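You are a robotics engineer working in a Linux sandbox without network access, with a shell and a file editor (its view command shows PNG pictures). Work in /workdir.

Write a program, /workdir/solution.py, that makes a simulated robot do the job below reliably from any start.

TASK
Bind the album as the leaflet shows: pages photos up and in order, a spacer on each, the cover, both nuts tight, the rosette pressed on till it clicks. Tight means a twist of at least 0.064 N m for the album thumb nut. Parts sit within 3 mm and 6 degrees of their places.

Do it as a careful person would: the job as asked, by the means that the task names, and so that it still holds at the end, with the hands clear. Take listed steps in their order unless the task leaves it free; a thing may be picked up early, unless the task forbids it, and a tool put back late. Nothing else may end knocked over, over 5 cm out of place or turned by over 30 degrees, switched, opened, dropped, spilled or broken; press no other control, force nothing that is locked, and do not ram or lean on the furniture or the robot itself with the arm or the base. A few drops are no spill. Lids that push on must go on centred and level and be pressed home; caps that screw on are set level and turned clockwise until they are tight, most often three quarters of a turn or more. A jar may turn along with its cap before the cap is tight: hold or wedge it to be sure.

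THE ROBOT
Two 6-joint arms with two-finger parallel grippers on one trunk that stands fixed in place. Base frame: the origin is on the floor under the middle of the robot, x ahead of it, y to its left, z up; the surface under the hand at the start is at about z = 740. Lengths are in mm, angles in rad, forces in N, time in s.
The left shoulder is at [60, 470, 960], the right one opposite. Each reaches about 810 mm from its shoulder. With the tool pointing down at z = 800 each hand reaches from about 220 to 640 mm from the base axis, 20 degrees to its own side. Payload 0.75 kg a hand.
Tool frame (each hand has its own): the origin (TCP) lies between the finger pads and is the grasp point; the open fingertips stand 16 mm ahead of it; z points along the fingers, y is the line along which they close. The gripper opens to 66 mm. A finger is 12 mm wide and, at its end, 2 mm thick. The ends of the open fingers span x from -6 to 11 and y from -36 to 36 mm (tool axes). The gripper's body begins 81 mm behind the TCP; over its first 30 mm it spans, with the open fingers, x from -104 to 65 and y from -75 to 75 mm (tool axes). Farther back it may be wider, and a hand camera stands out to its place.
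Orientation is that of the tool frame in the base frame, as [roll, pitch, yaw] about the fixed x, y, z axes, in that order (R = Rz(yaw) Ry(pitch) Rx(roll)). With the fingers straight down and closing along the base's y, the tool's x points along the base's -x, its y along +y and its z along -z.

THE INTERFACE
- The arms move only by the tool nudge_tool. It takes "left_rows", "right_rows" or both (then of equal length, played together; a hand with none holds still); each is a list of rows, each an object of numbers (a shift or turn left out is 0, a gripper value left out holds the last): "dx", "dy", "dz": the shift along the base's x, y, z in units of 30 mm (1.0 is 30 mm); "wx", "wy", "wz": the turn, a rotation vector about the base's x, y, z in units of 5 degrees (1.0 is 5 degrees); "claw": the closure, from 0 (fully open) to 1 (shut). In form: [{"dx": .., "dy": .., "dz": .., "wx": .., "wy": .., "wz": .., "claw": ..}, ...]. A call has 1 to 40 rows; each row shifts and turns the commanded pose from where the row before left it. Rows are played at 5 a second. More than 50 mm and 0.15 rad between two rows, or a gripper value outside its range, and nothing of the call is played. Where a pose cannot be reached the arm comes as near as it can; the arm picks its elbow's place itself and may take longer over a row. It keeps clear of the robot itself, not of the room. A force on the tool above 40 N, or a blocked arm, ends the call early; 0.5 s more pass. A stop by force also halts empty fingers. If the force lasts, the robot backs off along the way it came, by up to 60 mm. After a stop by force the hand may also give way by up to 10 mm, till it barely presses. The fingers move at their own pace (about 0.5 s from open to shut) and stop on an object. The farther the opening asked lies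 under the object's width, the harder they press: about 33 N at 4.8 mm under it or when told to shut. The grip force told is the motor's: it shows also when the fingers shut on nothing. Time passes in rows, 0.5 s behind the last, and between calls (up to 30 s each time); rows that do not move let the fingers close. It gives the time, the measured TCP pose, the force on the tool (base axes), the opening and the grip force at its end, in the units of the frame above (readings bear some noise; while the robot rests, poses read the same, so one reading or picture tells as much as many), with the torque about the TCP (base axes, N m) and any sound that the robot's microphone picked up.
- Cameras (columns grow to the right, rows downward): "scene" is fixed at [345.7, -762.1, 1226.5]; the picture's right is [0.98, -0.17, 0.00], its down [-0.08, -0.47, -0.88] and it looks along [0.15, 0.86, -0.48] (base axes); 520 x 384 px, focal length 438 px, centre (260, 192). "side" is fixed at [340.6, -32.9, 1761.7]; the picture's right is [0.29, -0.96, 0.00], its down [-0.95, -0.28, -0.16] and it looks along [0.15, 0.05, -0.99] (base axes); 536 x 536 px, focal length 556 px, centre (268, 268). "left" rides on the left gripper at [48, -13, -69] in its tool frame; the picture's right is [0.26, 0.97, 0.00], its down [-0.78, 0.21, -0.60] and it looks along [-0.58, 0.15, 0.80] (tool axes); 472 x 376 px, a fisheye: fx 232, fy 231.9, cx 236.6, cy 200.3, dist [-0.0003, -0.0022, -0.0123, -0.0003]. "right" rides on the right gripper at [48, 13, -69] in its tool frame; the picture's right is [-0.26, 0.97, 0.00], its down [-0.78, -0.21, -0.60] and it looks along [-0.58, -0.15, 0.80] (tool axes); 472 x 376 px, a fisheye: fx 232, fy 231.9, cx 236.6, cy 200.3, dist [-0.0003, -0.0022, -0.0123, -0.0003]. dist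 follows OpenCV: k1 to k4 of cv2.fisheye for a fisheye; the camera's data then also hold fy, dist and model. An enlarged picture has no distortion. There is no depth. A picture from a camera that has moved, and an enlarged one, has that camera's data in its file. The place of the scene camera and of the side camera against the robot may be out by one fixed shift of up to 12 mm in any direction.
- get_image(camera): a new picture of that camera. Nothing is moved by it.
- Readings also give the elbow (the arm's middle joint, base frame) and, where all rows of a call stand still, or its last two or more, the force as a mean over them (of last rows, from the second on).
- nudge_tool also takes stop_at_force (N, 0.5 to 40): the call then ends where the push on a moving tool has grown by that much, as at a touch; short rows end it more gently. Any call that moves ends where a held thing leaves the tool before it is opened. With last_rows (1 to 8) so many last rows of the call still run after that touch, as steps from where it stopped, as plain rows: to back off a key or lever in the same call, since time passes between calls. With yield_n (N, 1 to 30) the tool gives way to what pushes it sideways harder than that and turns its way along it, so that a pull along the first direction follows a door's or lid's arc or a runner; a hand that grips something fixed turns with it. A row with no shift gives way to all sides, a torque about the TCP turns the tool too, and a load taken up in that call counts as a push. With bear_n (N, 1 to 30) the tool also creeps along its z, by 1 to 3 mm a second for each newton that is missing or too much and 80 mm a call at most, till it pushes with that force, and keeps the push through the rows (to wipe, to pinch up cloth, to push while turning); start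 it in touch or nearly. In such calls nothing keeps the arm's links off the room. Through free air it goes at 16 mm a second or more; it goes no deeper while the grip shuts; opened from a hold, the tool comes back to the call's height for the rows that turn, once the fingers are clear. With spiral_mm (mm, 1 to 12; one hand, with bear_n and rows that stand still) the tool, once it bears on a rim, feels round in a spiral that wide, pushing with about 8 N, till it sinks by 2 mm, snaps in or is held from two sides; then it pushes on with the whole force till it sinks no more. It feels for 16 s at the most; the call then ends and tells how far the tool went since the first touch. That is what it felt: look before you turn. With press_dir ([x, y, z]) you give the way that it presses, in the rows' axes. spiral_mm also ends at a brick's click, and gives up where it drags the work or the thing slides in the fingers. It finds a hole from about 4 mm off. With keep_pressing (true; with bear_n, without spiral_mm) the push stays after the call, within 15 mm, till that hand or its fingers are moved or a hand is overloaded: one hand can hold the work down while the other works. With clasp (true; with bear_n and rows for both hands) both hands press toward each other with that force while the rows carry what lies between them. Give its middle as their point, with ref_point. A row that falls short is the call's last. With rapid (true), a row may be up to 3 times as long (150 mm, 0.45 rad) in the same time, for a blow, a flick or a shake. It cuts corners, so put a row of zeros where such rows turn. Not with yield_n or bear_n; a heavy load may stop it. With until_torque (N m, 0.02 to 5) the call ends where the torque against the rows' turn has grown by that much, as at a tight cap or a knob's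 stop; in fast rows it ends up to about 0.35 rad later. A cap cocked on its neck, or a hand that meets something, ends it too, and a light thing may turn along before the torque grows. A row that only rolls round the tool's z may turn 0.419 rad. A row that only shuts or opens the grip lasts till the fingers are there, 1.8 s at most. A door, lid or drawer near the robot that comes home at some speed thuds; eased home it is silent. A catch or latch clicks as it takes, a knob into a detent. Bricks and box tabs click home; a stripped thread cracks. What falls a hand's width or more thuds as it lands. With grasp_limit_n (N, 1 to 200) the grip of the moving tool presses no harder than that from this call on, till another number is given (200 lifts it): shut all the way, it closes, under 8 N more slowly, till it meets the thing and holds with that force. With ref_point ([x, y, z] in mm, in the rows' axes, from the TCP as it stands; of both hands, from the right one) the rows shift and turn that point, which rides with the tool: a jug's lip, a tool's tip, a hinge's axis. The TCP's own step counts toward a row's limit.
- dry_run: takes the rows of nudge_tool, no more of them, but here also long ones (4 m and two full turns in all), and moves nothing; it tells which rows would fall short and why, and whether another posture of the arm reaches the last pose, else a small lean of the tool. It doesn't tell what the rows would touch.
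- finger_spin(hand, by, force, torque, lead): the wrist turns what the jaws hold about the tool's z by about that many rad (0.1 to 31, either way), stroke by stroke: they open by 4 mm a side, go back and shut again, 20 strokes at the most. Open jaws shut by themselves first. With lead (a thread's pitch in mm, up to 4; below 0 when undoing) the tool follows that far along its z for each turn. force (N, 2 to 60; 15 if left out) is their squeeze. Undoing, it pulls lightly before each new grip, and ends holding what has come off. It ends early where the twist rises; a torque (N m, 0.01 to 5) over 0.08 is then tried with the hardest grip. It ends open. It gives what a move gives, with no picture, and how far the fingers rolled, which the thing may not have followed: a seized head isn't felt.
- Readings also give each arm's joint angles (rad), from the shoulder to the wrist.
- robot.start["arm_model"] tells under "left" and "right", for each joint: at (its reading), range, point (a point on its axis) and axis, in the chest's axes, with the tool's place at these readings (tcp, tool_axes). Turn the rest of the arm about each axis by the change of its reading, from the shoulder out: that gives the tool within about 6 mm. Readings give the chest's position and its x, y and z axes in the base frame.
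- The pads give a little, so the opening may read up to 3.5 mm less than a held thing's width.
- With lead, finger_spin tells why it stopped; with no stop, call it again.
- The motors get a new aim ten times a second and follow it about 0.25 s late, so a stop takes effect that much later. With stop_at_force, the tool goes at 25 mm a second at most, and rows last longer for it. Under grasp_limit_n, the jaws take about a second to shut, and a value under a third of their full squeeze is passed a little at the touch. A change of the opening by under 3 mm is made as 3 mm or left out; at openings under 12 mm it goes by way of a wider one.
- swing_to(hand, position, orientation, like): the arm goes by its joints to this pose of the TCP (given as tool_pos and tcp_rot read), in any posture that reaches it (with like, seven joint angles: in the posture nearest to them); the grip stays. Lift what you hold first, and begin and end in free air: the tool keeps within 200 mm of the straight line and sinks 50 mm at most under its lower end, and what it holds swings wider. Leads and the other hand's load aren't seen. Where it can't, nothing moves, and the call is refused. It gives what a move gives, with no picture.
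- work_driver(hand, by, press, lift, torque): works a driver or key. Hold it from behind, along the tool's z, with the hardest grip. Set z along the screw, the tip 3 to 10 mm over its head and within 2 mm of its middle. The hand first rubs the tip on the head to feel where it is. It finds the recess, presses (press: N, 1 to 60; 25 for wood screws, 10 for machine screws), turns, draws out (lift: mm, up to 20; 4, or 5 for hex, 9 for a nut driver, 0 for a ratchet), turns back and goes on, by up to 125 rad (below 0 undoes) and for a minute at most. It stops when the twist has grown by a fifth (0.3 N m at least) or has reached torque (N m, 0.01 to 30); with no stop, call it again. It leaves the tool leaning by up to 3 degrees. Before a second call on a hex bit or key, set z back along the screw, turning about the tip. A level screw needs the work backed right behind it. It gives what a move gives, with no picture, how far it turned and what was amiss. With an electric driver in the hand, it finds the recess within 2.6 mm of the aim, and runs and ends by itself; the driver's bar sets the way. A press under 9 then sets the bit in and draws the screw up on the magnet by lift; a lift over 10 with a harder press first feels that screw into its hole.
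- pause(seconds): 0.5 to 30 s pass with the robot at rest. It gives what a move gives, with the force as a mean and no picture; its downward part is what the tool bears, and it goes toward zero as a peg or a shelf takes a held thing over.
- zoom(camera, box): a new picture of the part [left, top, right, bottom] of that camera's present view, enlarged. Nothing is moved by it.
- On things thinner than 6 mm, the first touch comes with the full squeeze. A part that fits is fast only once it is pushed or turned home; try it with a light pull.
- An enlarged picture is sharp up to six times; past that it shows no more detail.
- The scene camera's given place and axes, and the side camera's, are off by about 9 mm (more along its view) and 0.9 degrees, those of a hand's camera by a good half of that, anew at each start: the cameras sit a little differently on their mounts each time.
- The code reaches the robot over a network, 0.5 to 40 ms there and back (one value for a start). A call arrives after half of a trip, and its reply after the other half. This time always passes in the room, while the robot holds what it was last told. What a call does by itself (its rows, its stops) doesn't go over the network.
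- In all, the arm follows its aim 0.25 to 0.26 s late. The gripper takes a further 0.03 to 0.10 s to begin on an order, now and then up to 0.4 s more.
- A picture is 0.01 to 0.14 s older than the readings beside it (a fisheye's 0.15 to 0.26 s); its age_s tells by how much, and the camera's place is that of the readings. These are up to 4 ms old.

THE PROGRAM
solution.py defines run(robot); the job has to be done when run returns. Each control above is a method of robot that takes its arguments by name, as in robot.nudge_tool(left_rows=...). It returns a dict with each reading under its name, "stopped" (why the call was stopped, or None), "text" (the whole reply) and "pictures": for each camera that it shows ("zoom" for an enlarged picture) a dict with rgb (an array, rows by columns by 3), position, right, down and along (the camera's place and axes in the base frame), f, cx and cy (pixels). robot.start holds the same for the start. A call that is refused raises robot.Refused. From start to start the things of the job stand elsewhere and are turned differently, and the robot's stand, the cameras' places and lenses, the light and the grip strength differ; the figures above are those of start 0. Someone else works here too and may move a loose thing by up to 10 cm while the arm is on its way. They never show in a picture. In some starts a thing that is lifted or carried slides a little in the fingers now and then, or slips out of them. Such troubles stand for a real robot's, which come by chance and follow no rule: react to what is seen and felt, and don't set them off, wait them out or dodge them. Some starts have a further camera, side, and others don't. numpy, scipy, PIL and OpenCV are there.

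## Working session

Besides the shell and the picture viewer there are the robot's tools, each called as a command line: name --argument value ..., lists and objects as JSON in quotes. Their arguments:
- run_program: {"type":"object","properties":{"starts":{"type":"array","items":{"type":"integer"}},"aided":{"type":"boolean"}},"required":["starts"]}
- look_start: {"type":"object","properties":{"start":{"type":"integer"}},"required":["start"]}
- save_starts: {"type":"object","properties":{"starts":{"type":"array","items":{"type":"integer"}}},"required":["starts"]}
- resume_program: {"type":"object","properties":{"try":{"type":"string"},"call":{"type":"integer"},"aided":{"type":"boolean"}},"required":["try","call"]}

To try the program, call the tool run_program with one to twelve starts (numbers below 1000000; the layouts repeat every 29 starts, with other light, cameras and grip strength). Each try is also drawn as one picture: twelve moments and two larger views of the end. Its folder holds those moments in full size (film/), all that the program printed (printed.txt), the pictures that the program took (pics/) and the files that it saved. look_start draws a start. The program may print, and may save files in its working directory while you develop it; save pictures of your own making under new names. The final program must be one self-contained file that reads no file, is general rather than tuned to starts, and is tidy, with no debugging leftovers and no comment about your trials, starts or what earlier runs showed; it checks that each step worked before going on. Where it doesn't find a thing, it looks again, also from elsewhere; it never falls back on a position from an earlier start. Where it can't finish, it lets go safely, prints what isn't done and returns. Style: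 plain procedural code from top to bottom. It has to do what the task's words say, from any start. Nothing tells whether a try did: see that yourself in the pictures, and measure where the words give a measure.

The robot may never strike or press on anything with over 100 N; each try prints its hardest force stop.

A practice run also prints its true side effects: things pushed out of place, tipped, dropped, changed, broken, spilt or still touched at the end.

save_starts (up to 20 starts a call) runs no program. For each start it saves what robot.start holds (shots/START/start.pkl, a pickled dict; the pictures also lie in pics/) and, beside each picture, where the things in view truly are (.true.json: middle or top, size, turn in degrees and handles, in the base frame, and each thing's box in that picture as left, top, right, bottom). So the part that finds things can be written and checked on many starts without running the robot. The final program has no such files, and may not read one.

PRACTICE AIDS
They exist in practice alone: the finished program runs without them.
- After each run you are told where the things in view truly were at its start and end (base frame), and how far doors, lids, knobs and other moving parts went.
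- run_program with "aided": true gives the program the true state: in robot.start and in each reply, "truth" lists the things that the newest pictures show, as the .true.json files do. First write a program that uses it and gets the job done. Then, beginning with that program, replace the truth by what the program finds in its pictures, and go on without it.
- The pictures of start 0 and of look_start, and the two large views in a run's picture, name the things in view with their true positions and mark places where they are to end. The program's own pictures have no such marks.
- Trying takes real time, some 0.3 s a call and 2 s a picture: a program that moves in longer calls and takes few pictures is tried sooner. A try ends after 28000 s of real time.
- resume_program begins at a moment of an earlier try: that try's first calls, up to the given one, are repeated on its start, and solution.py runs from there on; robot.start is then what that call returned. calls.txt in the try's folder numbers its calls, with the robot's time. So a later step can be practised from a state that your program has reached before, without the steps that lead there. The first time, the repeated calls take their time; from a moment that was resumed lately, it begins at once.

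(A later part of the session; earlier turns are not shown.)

```bash
cd /workdir; grep -a -A12 -m1 "pick red" runs/033_start16/printed.txt | cut -c1-100; for s in 1 3 6 11 13 27; do echo == $s; grep -a "posts\|seated\|rub" runs/033_start$s/printed.txt | sed 's/  posts //; s/  seated/S/' | awk '/^S/{print p, $0; next} /rub/{print; next} {p=$0}' | cut -c1-120; done
```

```text
  pick red page [-0.7  0.5 -1.3 13.1 19.6  5.5] [-0.5 -0.3 -1.2  7.8 18.9  5. ] 55.1
  hold 0.84 [11.1  1.8 -3.9 10.3 68.2  1. ] 55.1
  above [-0.6 -0.4  4.6 -4.8  2.5  1.5]
  hold 0.83 [ 0.   0.  -0.1  1.1 -0.9  0.2] 55.1
  hold 0.84 [ 0.   0.  -0.1 -0.2 -1.9 -1.7] 55.1
  in False [ 0.1  1.  -5.1  5.9 -2.6 -2.8]
  hold 0.81 [-0.   0.1  0.   2.6 -0.4  2.7] 55.1
  down [29.5  4. ] [  0.4  -3.4  29.1   2.5  -7.9 -12.1]
  hold 0.82 [ 0.  -0.  -0.1 -2.3 -1.3 -1.6] 55.1
  down [29.2  2.9] [-0.3 -2.7 29.1 -2.1 -4.6 -6.3]
  hold 0.81 [ 0.  -0.  -0.   0.5 -1.5 -0.7] 55.1
  down [29.4  2.7] [-0.2 -2.4 29.   4.9 -5.7 -6.8]
  release [-1.3 -0.2 -3.8  7.2  4.7 -0.2]
== 1
0.89 -0.0 [[40.4, 20.0], [-43.2, 22.0]] S 0.97 0.53 1.3 1.3 [-0.5  1.   1.2 -7.8  8.3 -3.9]
0.84 0.0 [[40.4, 20.0], [-45.0, 15.0]] S 0.96 0.61 0.8 0.6 [ 0.   0.2  0.5 -1.8 -7.6  9.8]
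0.76 -0.0 [[40.2, 20.4], [-45.0, 15.0]] S 0.99 0.62 1.2 1.1 [-0.5  0.9  0.9 -8.6 10.9 -3.1]
0.84 0.02 [[40.4, 19.6], [-35.0, 15.0]] S 0.96 0.65 0.3 1.3 [ 0.6 -0.9  0.1 -1.2  5.1 -7.9]
0.7 0.0 [[40.0, 20.0], [-45.0, 18.0]] S 1.0 0.65 1.0 0.3 [ 0.1 -0.2  0.6 -2.8 12.6 -2.3]
0.8 0.0 [[40.4, 19.2], [-45.0, 15.0]] S 1.0 0.64 0.6 0.4 [ 0.3 -0.2  0.5 -1.6 -2.8 -1.7]
0.83 0.0 [[38.8, 20.6], [-45.0, 15.0]] S 0.99 0.65 0.5 0.9 [-0.5 -0.6  0.5 -4.9  3.6 -4.9]
0.9 0.0 [[39.4, 20.0], [-45.0, 15.0]] S 1.0 0.66 0.5 0.7 [ 0.4  0.2  0.3 -2.3  6.  -9.1]
0.75 0.0 [[38.8, 20.6], [-45.0, 15.0]] S 1.0 0.65 4.6 3.9 [-3.1  2.3  4.4  5.5 -0.3 -8.1]
  rub [ 1.  -0.3 -0.6  7.   0.3 -0.3]
0.75 -0.0 [[39.0, 20.6], [-45.0, 15.0]] S 0.99 0.65 1.0 1.9 [-1.2  1.3  1.1 -6.5  2.2 -2.6]
0.88 0.0 [[40.2, 19.4], [-45.0, 15.0]] S 0.98 0.68 0.6 0.9 [ 0.2 -0.6  0.3 -3.   7.2 -7.1]
0.8 -0.0 [[39.8, 19.0], [-45.0, 15.0]] S 0.99 0.69 0.1 0.2 [-0.1 -0.1 -0.1 -1.   5.3  0.7]
== 3
0.85 0.0 [[39.6, 20.4], [-35.0, 15.0]] S 1.0 0.56 0.9 1.4 [ 0.3  1.3  1.  -5.4  0.6 -1.5]
0.6 -0.0 [[40.0, 20.0], [-45.0, 15.0]] S 0.92 0.58 1.1 2.2 [-1.1 -1.6  0.7  4.  -9.8 -7.3]
0.78 -0.0 [[38.4, 21.6], [-45.0, 15.0]] S 0.97 0.61 1.5 2.3 [-1.1  1.8  1.2 -9.4 10.1 -6.7]
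0.59 0.0 [[40.4, 20.0], [-45.0, 15.0]] S 0.8 0.59 1.2 2.0 [-0.1 -1.6  1.   5.9 -6.1 -9.2]
0.75 -0.0 [[39.8, 19.8], [-45.0, 15.0]] S 1.0 0.63 1.5 1.1 [  0.5   0.4   0.7  -2.9  20.6 -10.4]
0.68 -0.0 [[40.4, 20.0], [-45.0, 15.0]] S 0.94 0.62 0.6 1.3 [-0.2 -1.2  0.5  3.8 -3.2 -1.5]
0.72 0.02 [[38.2, 21.8], [-35.0, 15.0]] S 0.96 0.66 1.0 1.7 [ -0.8   1.5   1.1 -11.9   5.5   0.6]
0.69 -0.0 [[39.6, 19.8], [-43.6, 18.8]] S 0.96 0.62 10.1 6.7 [-3.5 -4.7  7.5  4.4 65.8 28. ]
  rub [ 2.3  0.2 -0.1 -1.5 -5.7  1.9]
0.63 0.0 [[39.8, 20.2], [-45.0, 15.0]] S 0.96 0.61 10.1 6.8 [-3.4 -4.8  7.5  3.9 64.5 29.9]
  rub [ 1.9  1.1 -0.3  3.9 -9.2  9.5]
0.65 0.0 [[39.8, 20.2], [-45.0, 15.0]] S 0.98 0.62 0.4 0.9 [-0.3 -0.5  0.2  2.4  6.9  9.3]
0.59 0.0 [[38.0, 21.8], [-42.0, 17.4]] S 1.0 0.67 1.3 1.6 [ -0.5   1.4   1.2 -10.5   9.   -4. ]
0.64 -0.0 [[39.2, 20.0], [-45.0, 15.0]] S 0.98 0.65 1.2 1.1 [-1.1 -0.2  0.8  7.5  8.5  0.6]
0.64 -0.0 [[38.8, 19.0], [-43.2, 18.6]] S 0.95 0.65 0.6 0.9 [-1.  -0.1 -0.1  5.1 12.6 -5.3]
== 6
0.87 0.0 [[41.0, 19.6], [-45.0, 15.0]] S 0.97 0.55 1.4 1.0 [  0.    0.7   1.1  -7.  -10.8   5.6]
0.86 -0.0 [[40.2, 19.6], [-42.8, 16.2]] S 0.98 0.61 0.6 1.0 [ 0.  -0.9  0.5 -1.8 -3.2  2.9]
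0.82 0.0 [[40.0, 20.4], [-41.4, 19.4]] S 0.99 0.62 1.0 1.3 [-0.9  0.8  0.9 -4.5  5.2 -2.6]
0.88 -0.0 [[40.0, 19.6], [-45.0, 15.0]] S 0.89 0.63 0.4 0.8 [-0.7 -0.3  0.1 -1.   6.  -2.6]
0.74 0.0 [[39.8, 19.4], [-45.0, 16.4]] S 1.0 0.64 1.1 0.5 [ 0.3  0.2  0.7 -3.4 11.  -4.2]
0.84 0.0 [[39.4, 19.8], [-45.0, 15.0]] S 0.95 0.65 0.7 1.0 [-0.4 -0.8  0.5 -1.5 -5.4  4.4]
0.8 0.0 [[38.4, 21.0], [-45.0, 15.0]] S 1.0 0.63 0.9 0.6 [-0.4  0.3  0.8 -6.   5.6  3.2]
0.89 -0.0 [[39.6, 20.0], [-45.0, 15.0]] S 1.0 0.65 0.4 0.8 [-0.2 -0.7  0.1 -1.4  7.   1.6]
0.73 0.0 [[38.2, 21.2], [-45.0, 15.0]] S 0.96 0.63 4.9 5.5 [-3.9  3.5  4.8  5.4  0.1  6.8]
  rub [ 0.7 -0.1 -0.7  1.2 -2.7  0.1]
0.75 0.0 [[38.4, 21.4], [-45.0, 15.0]] S 1.0 0.66 1.1 1.7 [-1.1  1.3  1.  -7.3  6.7  1.5]
0.88 0.0 [[39.6, 20.0], [-45.0, 15.0]] S 0.98 0.66 0.6 0.7 [-0.4 -0.2  0.2 -2.6 10.4 -7.6]
0.89 -0.0 [[38.8, 19.2], [-45.0, 15.0]] S 0.99 0.63 0.5 0.6 [-0.4 -0.2 -0.2  7.1 12.8  4. ]
== 11
0.9 0.0 [[40.2, 20.2], [-45.0, 15.0]] S 0.99 0.5 1.4 1.3 [-0.6  0.9  1.1 -7.2 11.1 -6.1]
0.86 -0.0 [[39.8, 20.2], [-45.0, 15.0]] S 1.0 0.59 1.0 0.6 [ -0.4  -0.3   0.5  -0.9 -13.8   2.7]
0.72 -0.0 [[39.8, 20.6], [-45.0, 15.0]] S 1.0 0.6 0.9 0.6 [ 0.4  0.4  0.8 -4.5  3.2 -1.4]
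0.84 -0.0 [[39.2, 20.0], [-43.2, 16.4]] S 0.92 0.58 0.2 1.1 [ -0.4  -0.5   0.2  -0.7  -1.5 -14.8]
0.78 -0.0 [[39.8, 20.0], [-41.0, 22.0]] S 1.0 0.63 0.5 0.5 [ -0.3   0.1   0.2  -0.2   8.3 -10.5]
0.82 0.0 [[40.2, 19.4], [-45.0, 15.0]] S 0.98 0.64 0.4 0.9 [ 0.6 -0.6  0.3 -1.4  3.2 -2.3]
0.85 0.07 [[38.6, 21.0], [-35.0, 15.0]] S 1.0 0.67 0.8 0.9 [-0.7  0.6  0.5 -5.3  9.9 -3.1]
0.9 0.0 [[39.4, 20.4], [-45.0, 15.0]] S 1.0 0.66 0.3 0.4 [-0.3 -0.2  0.2 -1.2  3.8  1.2]
0.73 -0.0 [[38.4, 21.4], [-45.0, 15.0]] S 1.0 0.63 5.3 4.9 [-3.4  3.3  5.1  6.9 -2.9  3.6]
  rub [ 1.2 -1.7 -0.4  2.5 -0.4 -0.7]
0.74 0.0 [[38.4, 21.4], [-45.0, 16.0]] S 0.99 0.64 1.0 1.5 [-0.9  1.2  1.1 -5.  -0.1  0.7]
0.91 0.0 [[39.6, 19.6], [-45.0, 15.0]] S 1.0 0.63 0.7 1.0 [-0.7 -0.5  0.2 -3.4 12.6 -4.1]
0.91 -0.0 [[39.0, 20.6], [-45.0, 15.0]] S 1.0 0.67 1.0 0.2 [-0.2  0.1  0.7  2.6  4.8  0.9]
== 13
0.87 0.01 [[39.8, 20.4], [-35.0, 15.0]] S 1.0 0.58 1.2 1.4 [ 0.2  1.3  1.2 -7.9 -4.3  2.9]
0.58 -0.0 [[40.2, 20.8], [-45.0, 15.0]] S 0.98 0.61 0.8 0.6 [ 0.1  0.5  0.5  4.2  5.9 -0.8]
0.88 0.0 [[39.2, 20.2], [-45.0, 15.0]] S 1.0 0.63 0.7 0.8 [ -0.2  -0.4   0.5  -5.7   7.  -11.9]
0.58 -0.0 [[40.2, 20.0], [-45.0, 15.0]] S 0.81 0.6 0.8 2.2 [-1.2 -1.7  0.7  4.5  2.3 -2.4]
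0.73 0.0 [[39.6, 19.4], [-35.0, 15.0]] S 1.0 0.64 0.8 1.0 [ -1.1   0.    0.4  -2.2  12.7 -13.9]
0.65 -0.0 [[40.0, 19.8], [-45.0, 15.0]] S 0.94 0.62 1.1 1.6 [ -0.4  -1.4   0.6   2.2 -13.1  -3.9]
0.85 0.0 [[38.4, 21.2], [-45.0, 15.0]] S 1.0 0.65 0.3 1.1 [-0.7  0.6  0.5 -9.9  1.8 -9.3]
0.73 -0.0 [[39.6, 19.6], [-45.0, 15.0]] S 0.96 0.61 0.6 0.8 [ 0.5 -0.4  0.1  2.2 12.2  6.1]
0.73 0.0 [[38.0, 21.6], [-35.0, 15.0]] S 1.0 0.66 5.2 4.2 [-2.9  2.8  4.8  5.   7.2 -7.8]
  rub [ 0.6  0.  -0.4  3.2 -1.8  2.8]
0.73 0.0 [[38.0, 21.6], [-45.0, 15.0]] S 0.99 0.64 1.2 1.8 [-1.3  1.2  0.9 -7.1  9.9 -2.5]
0.77 -0.0 [[39.2, 19.8], [-45.0, 15.0]] S 1.0 0.64 12.6 7.4 [-4.5 -4.5 10.   3.  67.1 37.2]
  rub [ 0.7  0.7 -0.3 -3.8 -2.8 -0.3]
0.72 -0.0 [[39.4, 20.0], [-42.8, 15.0]] S 0.98 0.65 0.8 1.8 [-0.8 -1.   0.5  4.6  9.  15.7]
0.77 -0.0 [[39.0, 19.2], [-45.0, 15.0]] S 0.97 0.65 -0.4 1.3 [-0.9  0.8 -0.5  1.   1.  -7.4]
== 27
0.85 -0.0 [[40.0, 20.4], [-43.8, 22.2]] S 1.0 0.48 1.2 1.2 [ 0.1  1.   1.2 -8.8 -4.7 -4.8]
0.86 -0.0 [[40.6, 19.6], [-45.0, 15.0]] S 0.94 0.54 0.6 1.0 [-0.5  0.6  0.5 -3.7  3.5 -7.3]
0.79 0.0 [[38.6, 21.2], [-43.6, 22.0]] S 1.0 0.58 1.0 0.7 [ -0.1   0.3   0.6  -6.2  12.4 -10.6]
0.85 -0.0 [[38.4, 20.4], [-45.0, 15.4]] S 0.92 0.57 0.3 1.0 [-0.1 -0.7  0.1 -1.4  4.6 -5.9]
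0.76 0.0 [[39.0, 20.4], [-43.8, 17.0]] S 1.0 0.56 1.0 1.2 [ -1.    0.4   0.5  -2.4  14.8 -11.6]
0.77 0.0 [[39.6, 19.8], [-43.2, 17.2]] S 0.98 0.59 0.6 0.6 [ 0.2 -0.2  0.5 -2.6  2.3  7.4]
0.77 -0.0 [[38.2, 21.0], [-45.0, 15.0]] S 0.96 0.5 1.1 1.5 [-0.5  1.3  1.1 -6.5  4.  -2.4]
0.88 0.0 [[39.2, 20.4], [-44.0, 22.0]] S 1.0 0.61 0.5 1.7 [ 1.3 -1.1  0.  -1.  12.9 -1.5]
0.67 0.0 [[37.8, 21.2], [-42.4, 22.0]] S 0.99 0.57 5.6 6.2 [-4.8  4.   5.3  5.1 -4.  -0.4]
  rub [ 0.7 -1.7 -0.6  1.5 -0.3 -4.9]
0.66 -0.0 [[37.8, 21.2], [-45.0, 15.0]] S 0.97 0.57 5.7 5.9 [-4.1  4.1  5.5  5.9 -1.7  2.1]
  rub [ 0.7 -0.2 -0.5  4.4 -1.3  2.8]
0.66 -0.0 [[37.8, 21.2], [-45.0, 15.0]] S 0.99 0.58 5.5 6.1 [-4.5  4.1  5.3  5.7 -1.6  1.5]
  rub [ 1.2 -0.9 -0.8  3.4 -1.1 -3.8]
0.66 0.0 [[37.8, 21.0], [-43.2, 17.2]] S 1.0 0.58 5.3 4.9 [-4.1  2.7  5.1  5.9  3.5 -2.6]
0.67 -0.0 [[38.0, 21.2], [-42.6, 22.2]] S 1.0 0.59 5.2 5.2 [-3.9  3.4  5.1  6.1  0.4 -1. ]
  rub [ 0.9 -0.3 -0.9  6.1  2.  -1.9]
0.65 -0.0 [[37.8, 21.2], [-45.0, 15.0]] S 0.99 0.59 1.0 2.0 [-1.6  1.1  1.  -7.8  3.3 -3.2]
0.88 -0.0 [[39.8, 20.0], [-45.0, 15.0]] S 1.0 0.63 0.8 0.9 [  0.4  -0.4   0.3  -4.2  12.3 -10. ]
0.79 0.0 [[39.0, 19.2], [-45.0, 15.0]] S 0.96 0.68 2.1 2.1 [-2.  -0.8  2.   0.6  2.1  0.3]
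```

```bash
cd /workdir && ls && wc -l a_core.py b_see.py c_plan.py d_work.py dbg.py && cat a_core.py
```

```text
__pycache__
a_core.py
a_core_v1.py
b_see.py
b_see_v3.py
base0.py
build.sh
c_plan.py
d_work.py
d_work_v1.py
d_work_v2.py
d_work_v3.py
dbg.py
e1.py
e2.py
e3.py
exp.py
exp0.py
holds.pkl
jj.py
kin.py
lib.py
m.py
mont.py
pics
plot.py
res.py
rr.py
runs
shots
sol_keep.py
solution.py
st.py
start0
summ.py
t1.py
t10.py
t11.py
t12.py
t13.py
t14.py
t15.py
t16.py
t17.py
t18.py
t19.pkl
t19.py
t2.py
t20.py
t21.py
t22.py
t23.py
t24.py
t25.py
t26.py
t27.py
t28.py
t29.py
t3.pkl
t3.py
t30.py
t31.py
t32.py
t33.py
t34.py
t35.py
t36.py
t37.py
t38.py
t39.py
t4.py
t40.py
t41.py
t42.py
t5.py
t6.py
t7.py
t8.py
t9.py
tplan.py
v
vis0.py
vis1.py
vv.py
  583 a_core.py
  165 b_see.py
  146 c_plan.py
  566 d_work.py
   77 dbg.py
 1537 total
from types import SimpleNamespace

import cv2
import numpy as np
from scipy import ndimage, optimize
from scipy.spatial.transform import Rotation

BOARD_HALF = np.array([160.0, 380.0])
BOARD_HEIGHT = 746.0
TABLE = -6.0
ASKEW = -2.0
GRID = 25.4
BROWN = np.array([115.0, 83.0, 56.0])
UP = np.array([0.0, 0.0, 1.0])
TURNING = [0, 1, 3, 4, 5, 6]
SAG = np.array([0, 23, 10, 0, 0, 0]) / 1000
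BAND = np.array([2.5, 15, 8, 3, 3, 3]) / 1000
RUN_UP = np.array([5, 20, 18, 12, 12, 12]) / 1000
STIFFNESS = np.array([43, 265, 227, 10, 70, 10])
SAFE = 64.0
PIXEL = 2.0
HANDOVER = 6.0
POST_X, POST_Y, POST_TOP = 40.0, 20.0, 38.0
LEDGE = 30.0
STUD_Y = -8.5
PITCH = 0.8
TIGHT = 0.12
LEANS = (0, 10, 18, 25, 31, 36, 39, 42, 44)
PAGE_ORDER = ("red", "cream", "green", "pink", "blue")

world = SimpleNamespace(robot=None, arms={}, things=[], rails=[], jig=None, album=None, stack=3.0,
                        snapped=False, view=None, in_hand=None)


class Trouble(Exception):
    """Something that the program cannot put right."""


# ---------------------------------------------------------------- geometry

def rot(vector):
    return cv2.Rodrigues(np.array(vector, float))[0]


def frame(axes, place):
    pose = np.eye(4)
    pose[:3, :3], pose[:3, 3] = axes, place
    return pose


def flat(x, y, z, yaw=0.0):
    return frame(rot([0, 0, yaw]), [x, y, z])


def inv(pose):
    return frame(pose[:3, :3].T, -pose[:3, :3].T @ pose[:3, 3])


def apply(pose, points):
    return np.asarray(points, float) @ pose[:3, :3].T + pose[:3, 3]


def gap(start, end):
    """Shift and rotation vector that lead from one pose to another."""
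    return np.r_[end[:3, 3] - start[:3, 3], Rotation.from_matrix(end[:3, :3] @ start[:3, :3].T).as_rotvec()]


def shifted(pose, step):
    return frame(rot(step[3:]) @ pose[:3, :3], pose[:3, 3] + step[:3])


def raised(pose, height):
    return frame(pose[:3, :3], pose[:3, 3] + height * UP)


def heading(pose):
    return np.arctan2(pose[1, 0], pose[0, 0])


def wrap(angle):
    return (angle + np.pi) % (2 * np.pi) - np.pi


def leaning(place, yaw, lean):
    """Tool pose with the fingers pointing down and, by lean degrees, toward yaw; the camera is on top."""
    return frame(rot([0, 0, yaw]) @ rot([0, -np.radians(lean), 0]) @ np.diag([1.0, -1.0, -1.0]), place)


def angle_about(axis, u, v):
    return np.arctan2(np.linalg.det([axis, u, v]), u @ v - (axis @ u) * (axis @ v))


# -------------------------------------------------------------- kinematics

def forward(arm, q):
    pose = np.eye(4)
    for axis, point, turn in zip(arm.axes, arm.points, q - arm.at):
        axes = rot(axis * turn)
        pose = pose @ frame(axes, point - axes @ point)
    return pose @ arm.home


def inverse(arm, pose):
    """Joint angles for a pose as the motors read it, elbow up; the arm stretches toward what is too far."""
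    axes, (shoulder, elbow, wrist) = arm.axes, arm.points[[1, 2, 4]]
    motion = pose @ inv(arm.home)
    goal, upper, fore = apply(motion, wrist) - shoulder, shoulder - elbow, wrist - elbow
    bend = angle_about(axes[2], fore, upper)
    cosine = (upper @ upper + fore @ fore - goal @ goal) / 2 / np.linalg.norm(upper) / np.linalg.norm(fore)
    d = np.zeros(6)
    d[2] = bend - np.sign(bend) * np.arccos(np.clip(cosine, -1, 1))
    d[0] = angle_about(axes[0], wrist - shoulder, goal)
    d[1] = angle_about(axes[1], rot(axes[2] * d[2]) @ fore - upper, goal @ rot(axes[0] * d[0]))
    rest = (rot(axes[0] * d[0]) @ rot(axes[1] * d[1]) @ rot(axes[2] * d[2])).T @ motion[:3, :3]
    bend = angle_about(axes[4], axes[5], axes[3])
    d[4] = bend - np.sign(bend) * np.arccos(np.clip(axes[3] @ rest @ axes[5], -1, 1))
    d[3] = angle_about(axes[3], rot(axes[4] * d[4]) @ axes[5], rest @ axes[5])
    d[5] = angle_about(axes[5], axes[4], (rot(axes[3] * d[3]) @ rot(axes[4] * d[4])).T @ rest @ axes[4])
    return wrap(arm.at + d)


def tip_pose(arm, q=None, calib=None):
    """True pose of the point between the fingertips, in the board's frame."""
    q, calib = arm.q if q is None else q, arm.calib if calib is None else calib
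    return frame(rot(calib[3:6]), calib[:3]) @ forward(arm, q + calib[6:12]) @ flat(*calib[12:])


def joints_for(arm, tip):
    calib = arm.calib
    return inverse(arm, inv(frame(rot(calib[3:6]), calib[:3])) @ tip @ flat(*-calib[12:])) - calib[6:12]


def read_pose(reply, name):
    return frame(Rotation.from_euler('xyz', reply[name + '_tcp_rot']).as_matrix(), reply[name + '_tool_pos'])


def note(reply):
    """Takes both arms' state from a reply; joint and tool readings are merged."""
    for name, arm in world.arms.items():
        q = np.array(reply[name + '_joint angles'])[TURNING]
        pose, weight = forward(arm, q), np.repeat([1 / 0.2, 1 / 0.0007], 3)
        slope = np.array([gap(pose, forward(arm, q + 1e-3 * e)) * weight / 1e-3 for e in np.eye(6)])
        arm.q = q + np.linalg.solve(slope @ slope.T + np.eye(6) / 0.0007 ** 2,
                                    slope @ (gap(pose, read_pose(reply, name)) * weight))
        arm.opening = reply[name + '_opening']
    world.snapped |= any(line.startswith('heard') and ('snap' in line or 'click' in line)
                         for line in reply.get('text', '').splitlines())
    return reply


def make_arm(start, name):
    model = start['arm_model'][name]
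    chest = frame(np.array(start['chest axes']).T, start['chest position'])
    axes = np.array(model['axis'])[TURNING] @ chest[:3, :3].T
    tool = Rotation.from_matrix(np.array(model['tool_axes']).T).as_matrix()
    return SimpleNamespace(
        name=name, side=1 if name == 'left' else -1, axes=axes / np.linalg.norm(axes, axis=1)[:, None],
        points=apply(chest, np.array(model['point'])[TURNING]), at=np.array(model['at'])[TURNING],
        limits=np.array(model['range'])[TURNING], home=chest @ frame(tool, model['tcp']),
        calib=np.r_[0, 0, -BOARD_HEIGHT, np.zeros(9), 1, 0, 14.5],
        spread=np.diag(np.r_[60, 60, 5, 0.004, 0.004, 0.1, [0.03] * 6, 2, 1, 2] ** 2),
        felt=[(np.full(6, 9), np.full(6, way), SAG - way * BAND) for way in (1, -1)],
        q=None, aim=None, sure=False, parked=False, held=None, taken=None, opening=None, mount=None, seen_at=None, gain=np.ones(3))


# ------------------------------------------------------------------ motion

def play(arm, aims, openings, **options):
    """Sends the motors through a list of joint aims, one a row. A stop leaves their aim unknown."""
    rows, pose = [], forward(arm, arm.aim)
    for aim, opening in zip(aims, openings):
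        aim = np.clip(aim, arm.limits[:, 0] + 0.01, arm.limits[:, 1] - 0.01)
        step, pose = gap(pose, forward(arm, aim)), forward(arm, aim)
        count = int(max(np.linalg.norm(step[:3]) / 48, np.linalg.norm(step[3:]) / 0.145)) + 1
        values = (np.r_[step[:3] / 30, np.degrees(step[3:]) / 5] / count).tolist()
        values += [] if opening is None else [float(1 - opening / 66)]
        rows += [dict(zip(('dx', 'dy', 'dz', 'wx', 'wy', 'wz', 'claw'), values))] * count
    for first in range(0, len(rows), 40):
        reply = note(world.robot.nudge_tool(**{arm.name + '_rows': rows[first:first + 40]}, yield_n=30, **options))
        arm.aim, arm.sure = aim, arm.sure and not reply['stopped']
        if reply['stopped']:
            arm.aim = arm.q - hang(arm, arm.q)[0]
            break
    return reply


def hang(arm, q):
    """How far each joint sags from its aim, and its dead band, as felt in postures like this one."""
    postures, ways, lags = np.array(arm.felt).transpose(1, 0, 2)
    weight = abs(ways) * (0.03 + np.exp(-((postures - q)[:, :3] ** 2).sum(1, keepdims=True) / 0.1))
    ahead, back = ((weight * lags * side).sum(0) / (weight * side).sum(0) for side in (ways > 0, ways < 0))
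    return (ahead + back) / 2, np.maximum(back - ahead, 0) / 2


def spaced(arm, path, pace, turn=0.09):
    """Postures along a path of postures, about pace mm apart, with a gentle start and end."""
    poses = [forward(arm, q) for q in path]
    steps = [gap(a, b) for a, b in zip(poses, poses[1:])]
    length = [max(np.linalg.norm(s[:3]) / pace, np.linalg.norm(s[3:]) / turn, abs(d).max() / turn / 2, 1e-6)
              for s, d in zip(steps, np.diff(path, axis=0))]
    marks = np.r_[0, np.cumsum(length)]
    share = np.linspace(0, 1, int(marks[-1] * 1.5) + 3)[1:]
    share = share * share * (3 - 2 * share)
    return list(np.array([np.interp(share * marks[-1], marks, joint) for joint in np.transpose(path)]).T)


def aims_for(arm, postures):
    """Motor aims that make up for sag and friction along postures, and the way each joint last went."""
    aims, way, last = [], np.zeros(6), arm.q
    for q in postures:
        moved = abs(q - last) > 0.0015
        way, last = np.where(moved, np.sign(q - last), way), np.where(moved, q, last)
        sag, band = hang(arm, q)
        aims.append(q - sag + way * band)
    return aims, way


def follow(arm, postures, free=True, opening=None, after=0, **options):
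    """Goes through postures and ends with the joints at ease. In free air it learns how they hang."""
    aims, way = aims_for(arm, postures)
    start, end = arm.q, postures[-1]
    openings = [None] * after + [opening] * (len(aims) + 3 - after)
    reply = play(arm, aims + [aims[-1]] * 2 + [end - hang(arm, end)[0]], openings, **options)
    if free and arm.sure:
        moved = np.ptp([start] + postures, axis=0) > 0.004
        arm.felt.append((arm.q, way * moved * (aims[-1] < arm.limits[:, 1] - 0.01), arm.q - aims[-1]))
    return reply


def swing(arm, q):
    """Goes to a posture through free air; this also makes the motors' aim known."""
    pose = forward(arm, q)
    try:
        reply = note(world.robot.swing_to(
            hand=arm.name, position=pose[:3, 3].tolist(), like=np.insert(q, 2, 0).tolist(),
            orientation=Rotation.from_matrix(pose[:3, :3]).as_euler('xyz').tolist()))
    except world.robot.Refused as e:
        print('  REFUSED', e)
        return
    arm.aim, arm.sure = q, not reply['stopped']


def line(arm, start, goal):
    """Postures along a short straight move. The elbow's friction costs most, so the others stand in for it."""
    here, path, others = tip_pose(arm, start), [start], np.delete(np.eye(6), 2, 0)
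    weight = np.repeat([10, 200], 3)
    for share in np.linspace(0, 1, 5)[1:]:
        q, target = path[-1], shifted(here, gap(here, goal) * share)
        for _ in range(2):
            pose = tip_pose(arm, q)
            slope = np.array([gap(pose, tip_pose(arm, q + 1e-3 * e)) * weight / 1e-3 for e in others])
            q = q + np.linalg.solve(slope @ slope.T + 400 * np.eye(5), slope @ (gap(pose, target) * weight)) @ others
        path.append(q)
    if np.linalg.norm(gap(tip_pose(arm, q), goal)[3:]) > 0.025:
        return [start] + [joints_for(arm, shifted(here, gap(here, goal) * share)) for share in (0.25, 0.5, 0.75, 1)]
    return path


def glide(arm, goal, pace=5, **options):
    """A short straight move of the fingertips."""
    return follow(arm, spaced(arm, line(arm, arm.q, goal), pace), **options)


def wriggling(arm, path, pace=0.35):
    """Postures that creep along a path while the tool sways by a millimetre, so that holes find their posts."""
    postures = np.array(spaced(arm, path, pace))
    phase = 2 * np.pi * np.arange(len(postures))[::-1]
    return list(postures + np.outer(np.sin(phase / 9), [0.0022, 0, 0, 0, 0, 0])
                + np.outer(np.sin(phase / 6), [0, 0, 0, 0, 0.007, 0]))


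def wriggle(arm, goal, pace=0.35):
    follow(arm, wriggling(arm, line(arm, arm.q, goal), pace), free=False)


def come_down(arm, goal, bias=0, depth=0, sway=False):
    """Comes down on a pose with all joints on the move, which repeats best, and goes depth mm on.

    Returns the bias on the joints that would have met the pose."""
    onward = line(arm, joints_for(arm, goal), raised(goal, -max(depth, 8)))
    start = onward[0] - np.where(onward[-1] - onward[0] < -0.002, -RUN_UP, RUN_UP)
    postures = spaced(arm, [arm.q, start + bias], 8)
    if sway:
        postures += spaced(arm, np.array([start] + onward[:2]) + bias, 4) + wriggling(arm, np.array(onward[1:]) + bias)
    else:
        postures += spaced(arm, np.array([start] + onward[:5 if depth else 1]) + bias, 4)
    follow(arm, postures, free=False)
    return bias + onward[0] - arm.q


def crossing(arm, start, end):
    """Postures that lead by the joints from one to another, with the tool never under the line between."""
    heights = np.linspace(tip_pose(arm, start)[2, 3], tip_pose(arm, end)[2, 3], 12)
    path = np.linspace(start, end, 12)
    for q, height in zip(path, heights):
        for _ in range(2):
            z = tip_pose(arm, q)[2, 3]
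            q[1] += 0.01 * (height - z) / (tip_pose(arm, q + [0, 0.01, 0, 0, 0, 0])[2, 3] - z)
    return list(path)


def travel(arm, goal, height=SAFE, opening=None):
    """Rises to a safe height, crosses over and comes down on a pose."""
    here, end = tip_pose(arm), joints_for(arm, goal)
    lift = line(arm, arm.q, raised(here, max(height - here[2, 3], 0)))
    drop = line(arm, end, raised(goal, max(height - goal[2, 3], 8)))[::-1]
    if not arm.sure:
        follow(arm, spaced(arm, line(arm, arm.q, raised(here, max(height + 30 - here[2, 3], 0))), 12))
        swing(arm, arm.q)
        lift = [arm.q]
    rise = spaced(arm, lift, 12) if height - here[2, 3] > 3 else []
    follow(arm, rise + spaced(arm, crossing(arm, lift[-1], drop[0]), 36, 0.12) + spaced(arm, drop, 12),
           opening=opening, after=len(rise))
    if arm.sure:
        swing(arm, arm.aim)


def grip(arm, opening, limit=200):
    claw = float(np.clip(1 - opening / 66, 0, 1))
    return note(world.robot.nudge_tool(**{arm.name + '_rows': [{'claw': claw}, {}]}, grasp_limit_n=limit))


def feel_friction(arm):
    """Feels each joint's dead band by coming to one posture from both sides."""
    middle = arm.q
    for way in (1, -1, 1, -1):
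        far = middle - way * np.array([12, 45, -30, 15, 15, 15]) / 1000
        follow(arm, spaced(arm, [arm.q, far], 25) + spaced(arm, [far, middle], 10))


# ----------------------------------------------------------------- cameras

def given_pose(picture):
    axes = np.array([picture['right'], picture['down'], picture['along']]).T
    return frame(Rotation.from_matrix(axes).as_matrix(), picture['position'])


def project(picture, points):
    """Pixels of points given in the camera's frame."""
    off_axis = np.hypot(points[..., 0], points[..., 1]) + 1e-9
    angle = np.arctan2(off_axis, points[..., 2])
    if 'dist' in picture:
        radius = angle * np.polyval(np.r_[picture['dist'][::-1], 1], angle ** 2)
    else:
        radius = np.tan(angle)
    scale = np.where(angle < 1.06, radius, 50) / off_axis
    return np.stack([picture['f'] * scale * points[..., 0] + picture['cx'] - 0.5,
                     picture.get('fy', picture['f']) * scale * points[..., 1] + picture['cy'] - 0.5], -1)


def rays(picture, pixels):
    """Directions, in the camera's frame, of fisheye pixels."""
    plane = (pixels + 0.5 - [picture['cx'], picture['cy']]) / [picture['f'], picture['fy']]
    radius = np.linalg.norm(plane, axis=-1, keepdims=True) + 1e-9
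    angle = radius
    for _ in range(4):
        angle = radius / np.polyval(np.r_[picture['dist'][::-1], 1], angle ** 2)
    return np.concatenate([plane / radius * np.sin(angle), np.cos(angle)], -1)


def sample(image, picture, pose, points):
    """Image values at points of a thing whose pose in the camera's frame is given; NaN out of view."""
    pixels = project(picture, apply(pose, points)).astype(np.float32).reshape(len(points), -1, 2)
    values = cv2.remap(image, pixels[..., 0], pixels[..., 1], cv2.INTER_CUBIC,
                       borderMode=cv2.BORDER_CONSTANT, borderValue=[np.nan] * 4)
    return values.reshape(points.shape[:-1] + image.shape[2:])


def profiles(image, picture, pose, points, along, across, offsets, width):
    """Image values on short lines across an edge, each averaged along the edge."""
    spots = (points[:, None, None] + across[:, None, None] * offsets[:, None, None]
             + along[:, None, None] * np.linspace(-width, width, 7)[:, None])
    return sample(image, picture, pose, spots).mean(2)


def peaks(scores, offsets):
    """Place and height of each row's highest peak; no height where it lies at the row's end."""
    scores = np.nan_to_num(scores)
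    index, rows = np.clip(scores.argmax(1), 1, len(offsets) - 2), np.arange(len(scores))
    a, b, c = scores[rows, index - 1], scores[rows, index], scores[rows, index + 1]
    shift = np.clip(0.5 * (a - c) / np.minimum(a - 2 * b + c, -1e-9), -1, 1)
    return offsets[index] + shift * (offsets[1] - offsets[0]), b * (b >= a) * (b >= c)


def fit_lines(picture, pose_of, prior, spread, guess, points, along, found, noise):
    """Adjusts parameters till a model's edges pass through the points found on them.

    Returns the parameters, their covariance and each point's miss in pixels."""
    pixels = project(picture, apply(pose_of(guess), found))
    weight, steps = np.linalg.inv(spread), np.sqrt(np.diag(spread)) * 1e-3
    for _ in range(5):
        pose = pose_of(guess)
        model = project(picture, apply(pose, points))
        normal = (project(picture, apply(pose, points + 0.3 * along)) - model)[:, ::-1] * [1, -1]
        normal /= np.linalg.norm(normal, axis=1, keepdims=True) + 1e-9
        miss = ((pixels - model) * normal).sum(1)
        slope = np.array([((project(picture, apply(pose_of(guess + step), points)) - model) * normal).sum(1)
                          for step in np.diag(steps)]) / steps[:, None]
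        scale = max(noise, 1.5 * np.median(abs(miss)))
        trust = slope / (scale * (1 + (miss / scale) ** 2)) ** 2
        information = trust @ slope.T + weight
        guess = guess + np.linalg.solve(information, trust @ miss + weight @ (prior - guess))
    return guess, np.linalg.inv(information), miss


def segments(*lines):
    """Points, about so many mm apart, and directions along (start, end, spacing) lines."""
    points, along = [], []
    for start, end, spacing in lines:
        run = np.subtract(end, start, dtype=float)
        count = max(1, round(np.linalg.norm(run) / spacing))
        points += [start + run * (k + 0.5) / count for k in range(count)]
        along += [run / np.linalg.norm(run)] * count
    return np.array(points), np.array(along)


# ------------------------------------------------------------- calibration

def calibrate_mount(arm):
    """Finds where the hand's camera sits, from the open fingers' outline against the bare table."""
    picture = world.robot.zoom(camera=arm.name, box=[120, 80, 360, 272])['pictures']['zoom']
    nominal = inv(forward(arm, arm.q) @ flat(*arm.calib[12:])) @ given_pose(picture)
    lines = []
    for side in (1, -1):
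        a, b, c, d, e = (np.array([[11.0, 12.3, -27.4], [4.9, 1.45, 0], [4.9, 0.15, 0], [-4.9, 0.05, 0],
                                   [-14.2, 2.55, -27.4]]) + [0, arm.opening / 2, 0]) * [1, side, 1]
        lines += [(*pair[::side], 1.5) for pair in ((a, b), (c, d), (d, e))]
    points, along = segments(*lines)
    grey = picture['rgb'].astype(np.float32).mean(2)
    grey /= np.percentile(grey, 75)
    across = np.cross(points - nominal[:3, 3], along)
    across /= np.linalg.norm(across, axis=1, keepdims=True)
    shifts = np.mgrid[-16:17:2, -16:17:2, -16:17:2].reshape(3, -1).T
    outside, inside = (sample(np.minimum(grey, 0.6), picture, inv(nominal), points + across * d - shifts[:, None])
                       for d in (1.2, -1.2))
    shift = np.r_[shifts[np.nan_to_num(outside - inside).sum(1).argmax()], 0, 0, 0]
    spread = np.diag(np.repeat([6.0, 0.008], 3) ** 2)
    for reach in (3, 1.5, 1):
        offsets = np.linspace(-reach, reach, 31)
        values = profiles(grey, picture, inv(shifted(nominal, shift)), points, along, across, offsets, 0.4)
        offset, height = peaks(np.gradient(values, axis=1), offsets)
        ok = height > 0.02
        if ok.sum() < 30:
            return False
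        shift, _, miss = fit_lines(picture, lambda s: inv(shifted(nominal, s)), np.zeros(6), spread, shift,
                                   points[ok], along[ok], (points + across * offset[:, None])[ok], 0.5)
    arm.mount = shifted(nominal, shift)
    print('mount', arm.name, shift.round(3), (abs(miss) < 1).sum(), len(points), np.median(abs(miss)))
    return (abs(miss) < 1).sum() > 0.7 * len(points)


def board_in_camera(arm, calib=None):
    return inv(tip_pose(arm, calib=calib) @ arm.mount)


def find_board(arm):
    """From high up, fits the board's outline; the board's frame is then the frame of all poses."""
    picture = world.robot.get_image(camera=arm.name)['pictures'][arm.name]
    rgb = cv2.GaussianBlur(picture['rgb'].astype(np.float32), (0, 0), 0.8) + 1
    bright = rgb.min(2)
    rgb /= np.median(rgb[(bright > np.percentile(bright, 75)) & (bright < np.percentile(bright, 92))], axis=0)
    red, green, blue = rgb.transpose(2, 0, 1)
    brown = (red > 1.12 * green) & (red < 1.7 * green) & (green > 1.1 * blue) & (green < 1.8 * blue) & (red > 0.2)
    labels, count = ndimage.label(ndimage.binary_opening(brown, iterations=2))
    if not count:
        return False
    board = labels == np.bincount(labels[brown & (labels > 0)]).argmax()
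    arm.gain = (BROWN / np.median(picture['rgb'][board], axis=0)).astype(np.float32)
    rim = ndimage.binary_dilation(board) & ~ndimage.binary_fill_holes(board)
    hull = cv2.fillConvexPoly(np.zeros(rim.shape, np.uint8), cv2.convexHull(cv2.findNonZero(board.astype(np.uint8))), 1)
    rim &= ndimage.maximum_filter(blue * (hull == 0), 7) > 0.5
    if rim.sum() < 200:
        return False
    directions = rays(picture, np.argwhere(rim)[:, ::-1])

    def on_board(calib):
        camera = inv(board_in_camera(arm, calib))
        ways = directions @ camera[:3, :3].T
        return camera[:2, 3] - ways[:, :2] * camera[2, 3] / np.minimum(ways[:, 2:], -0.1)

    start, sigma = arm.calib.copy(), np.sqrt(np.diag(arm.spread))
    corners = cv2.boxPoints(cv2.minAreaRect(on_board(start).astype(np.float32)))
    short = min(corners[1] - corners[0], corners[2] - corners[1], key=np.linalg.norm)
    base = inv(flat(*corners.mean(0), 0, np.arctan(short[1] / short[0]))) @ frame(rot(start[3:6]), start[:3])
    start[:6] = gap(np.eye(4), base)
    fit = optimize.least_squares(
        lambda d: np.r_[(abs(on_board(start + d * sigma)) - BOARD_HALF).max(1) / 3, d], np.zeros(15), loss='soft_l1')
    arm.calib = start + fit.x * sigma
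    print('board', arm.name, rim.sum(), np.median(abs(fit.fun)), arm.calib.round(3))
    if not locate(arm, picture).locked:
        return False
    print('rim', np.percentile(abs((abs(on_board(arm.calib)) - BOARD_HALF).max(1)), [50, 75, 90]))
    return np.percentile(abs((abs(on_board(arm.calib)) - BOARD_HALF).max(1)), 88) < 10


def grid_lines():
    lines = [([i * GRID, (j + 0.1) * GRID, 0], [i * GRID, (j + 0.9) * GRID, 0], 10)
             for i in range(-6, 7) for j in range(-14, 14)]
    lines += [([(i + 0.1) * GRID, j * GRID, 0], [(i + 0.9) * GRID, j * GRID, 0], 10)
              for i in range(-6, 6) for j in range(-14, 15)]
    return segments(*lines)


GRID_POINTS, GRID_ALONG = grid_lines()


def finger_points(opening, depths):
    """Corners of the two fingers' cross-sections at these depths behind their tips."""
    d = np.array(depths, float)[:, None]
    corners = np.stack([[4.9, 4.9, -4.9, -4.9] + d * [0.22, 0.22, -0.34, -0.34],
                        [0, 1.5, 1.5, 0] + d * [0.05, 0.4, 0.4, 0.08] + opening / 2, -d * [1, 1, 1, 1]], -1)
    return [corners.reshape(-1, 3) * [1, side, 1] for side in (1, -1)]


def without_fingers(arm, picture, rgb):
    """The picture with NaN where the fingers hide the view."""
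    hidden = np.zeros(rgb.shape[:2], np.uint8)
    for finger in finger_points(arm.opening, np.arange(0, 81, 10)):
        pixels = project(picture, apply(inv(arm.mount), finger)).round().astype(np.int32)
        for first in range(0, len(pixels) - 4, 4):
            cv2.fillConvexPoly(hidden, cv2.convexHull(pixels[first:first + 8]), 1)
    return np.where(ndimage.binary_dilation(hidden, iterations=2)[..., None], np.nan, rgb).astype(np.float32)


def locate(arm, picture):
    """Corrects the arm's calibration by the grid on the board; gives the picture with its true pose."""
    rgb = picture['rgb'].astype(np.float32)
    soft = cv2.GaussianBlur(rgb, (0, 0), 0.8) + 1
    pose = board_in_camera(arm)
    ratio = np.log(soft * arm.gain / BROWN)
    level = ratio.mean(2)
    bare = (abs(ratio - level[..., None]).max(2) < 0.13) & (level > -0.8) & (level < 0.4)
    ridges = np.clip(cv2.GaussianBlur(level, (0, 0), 0.3) - cv2.GaussianBlur(level, (0, 0), 2.2), -0.1, 0.1)
    ridges = (ridges * ndimage.binary_erosion(bare, iterations=2)).astype(np.float32)
    moved = 0 if arm.seen_at is None else np.linalg.norm(arm.q - arm.seen_at)
    spread = arm.spread + np.diag(np.r_[0.2, 0.2, 0.1, 0, 0, 0.0005, [0.0005 + 0.004 * moved] * 6, 0, 0, 0] ** 2)
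    across = np.cross(UP, GRID_ALONG)
    pixels = project(picture, apply(pose, GRID_POINTS))
    sharp = np.linalg.norm(project(picture, apply(pose, GRID_POINTS + across)) - pixels, axis=1) > 0.45
    shown = sharp & (pixels > 3).all(1) & (pixels < np.array(rgb.shape[1::-1]) - 4).all(1)
    points, along, across = GRID_POINTS[shown], GRID_ALONG[shown], across[shown]
    calib, locked = arm.calib, False
    for reach in (12, 6, 3, 1.5) if len(points) > 30 else ():
        offsets = np.linspace(-reach, reach, int(reach * 6) + 5)
        offset, height = peaks(profiles(ridges, picture, board_in_camera(arm, calib), points, along, across,
                                        offsets, 3), offsets)
        ok, locked = height > 0.006, False
        if ok.sum() < 30:
            break
        calib, after, miss = fit_lines(picture, lambda c: board_in_camera(arm, c), arm.calib, spread, calib,
                                       points[ok], along[ok], (points + across * offset[:, None])[ok], 0.4)
        good = abs(miss) < 0.4
        locked = good.mean() > 0.6 and abs(along[ok][good, :2]).sum(0).min() > 12
    if locked:
        if np.linalg.norm(gap(tip_pose(arm), tip_pose(arm, calib=calib))[:3]) > 4: print('  locate', arm.name, good.sum(), good.mean().round(2), np.median(abs(miss)).round(2), (gap(tip_pose(arm), tip_pose(arm, calib=calib)) * [1, 1, 1, 1000, 1000, 1000]).round(1))
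        arm.calib, arm.spread, arm.seen_at = calib, after, arm.q
    else:
        print('  NOLOCK', arm.name)
    return SimpleNamespace(picture=picture, rgb=without_fingers(arm, picture, rgb * arm.gain),
                           board=board_in_camera(arm), tip=tip_pose(arm), locked=locked)


def look(arm):
    return locate(arm, world.robot.get_image(camera=arm.name)['pictures'][arm.name])


def set_up(arm):
    """Turns the hand camera-side up and calibrates it on the fingers and on the board."""
    for x, y in ((270, 190), (230, 280), (250, 110)):
        swing(arm, joints_for(arm, leaning([x, arm.side * y, 110], 0, 30)))
        grip(arm, 66)
        if calibrate_mount(arm):
            break
    else:
        raise Trouble('the fingers of the %s hand could not be made out' % arm.name)
    base = arm.calib
    for x, y in ((420, 100), (380, 180), (470, 40)):
        arm.calib = base
        swing(arm, joints_for(arm, leaning([x, arm.side * y, 190], 0, 33)))
        note(world.robot.pause(seconds=0.5))
        if find_board(arm):
            return feel_friction(arm)
    raise Trouble('the board could not be found')
```

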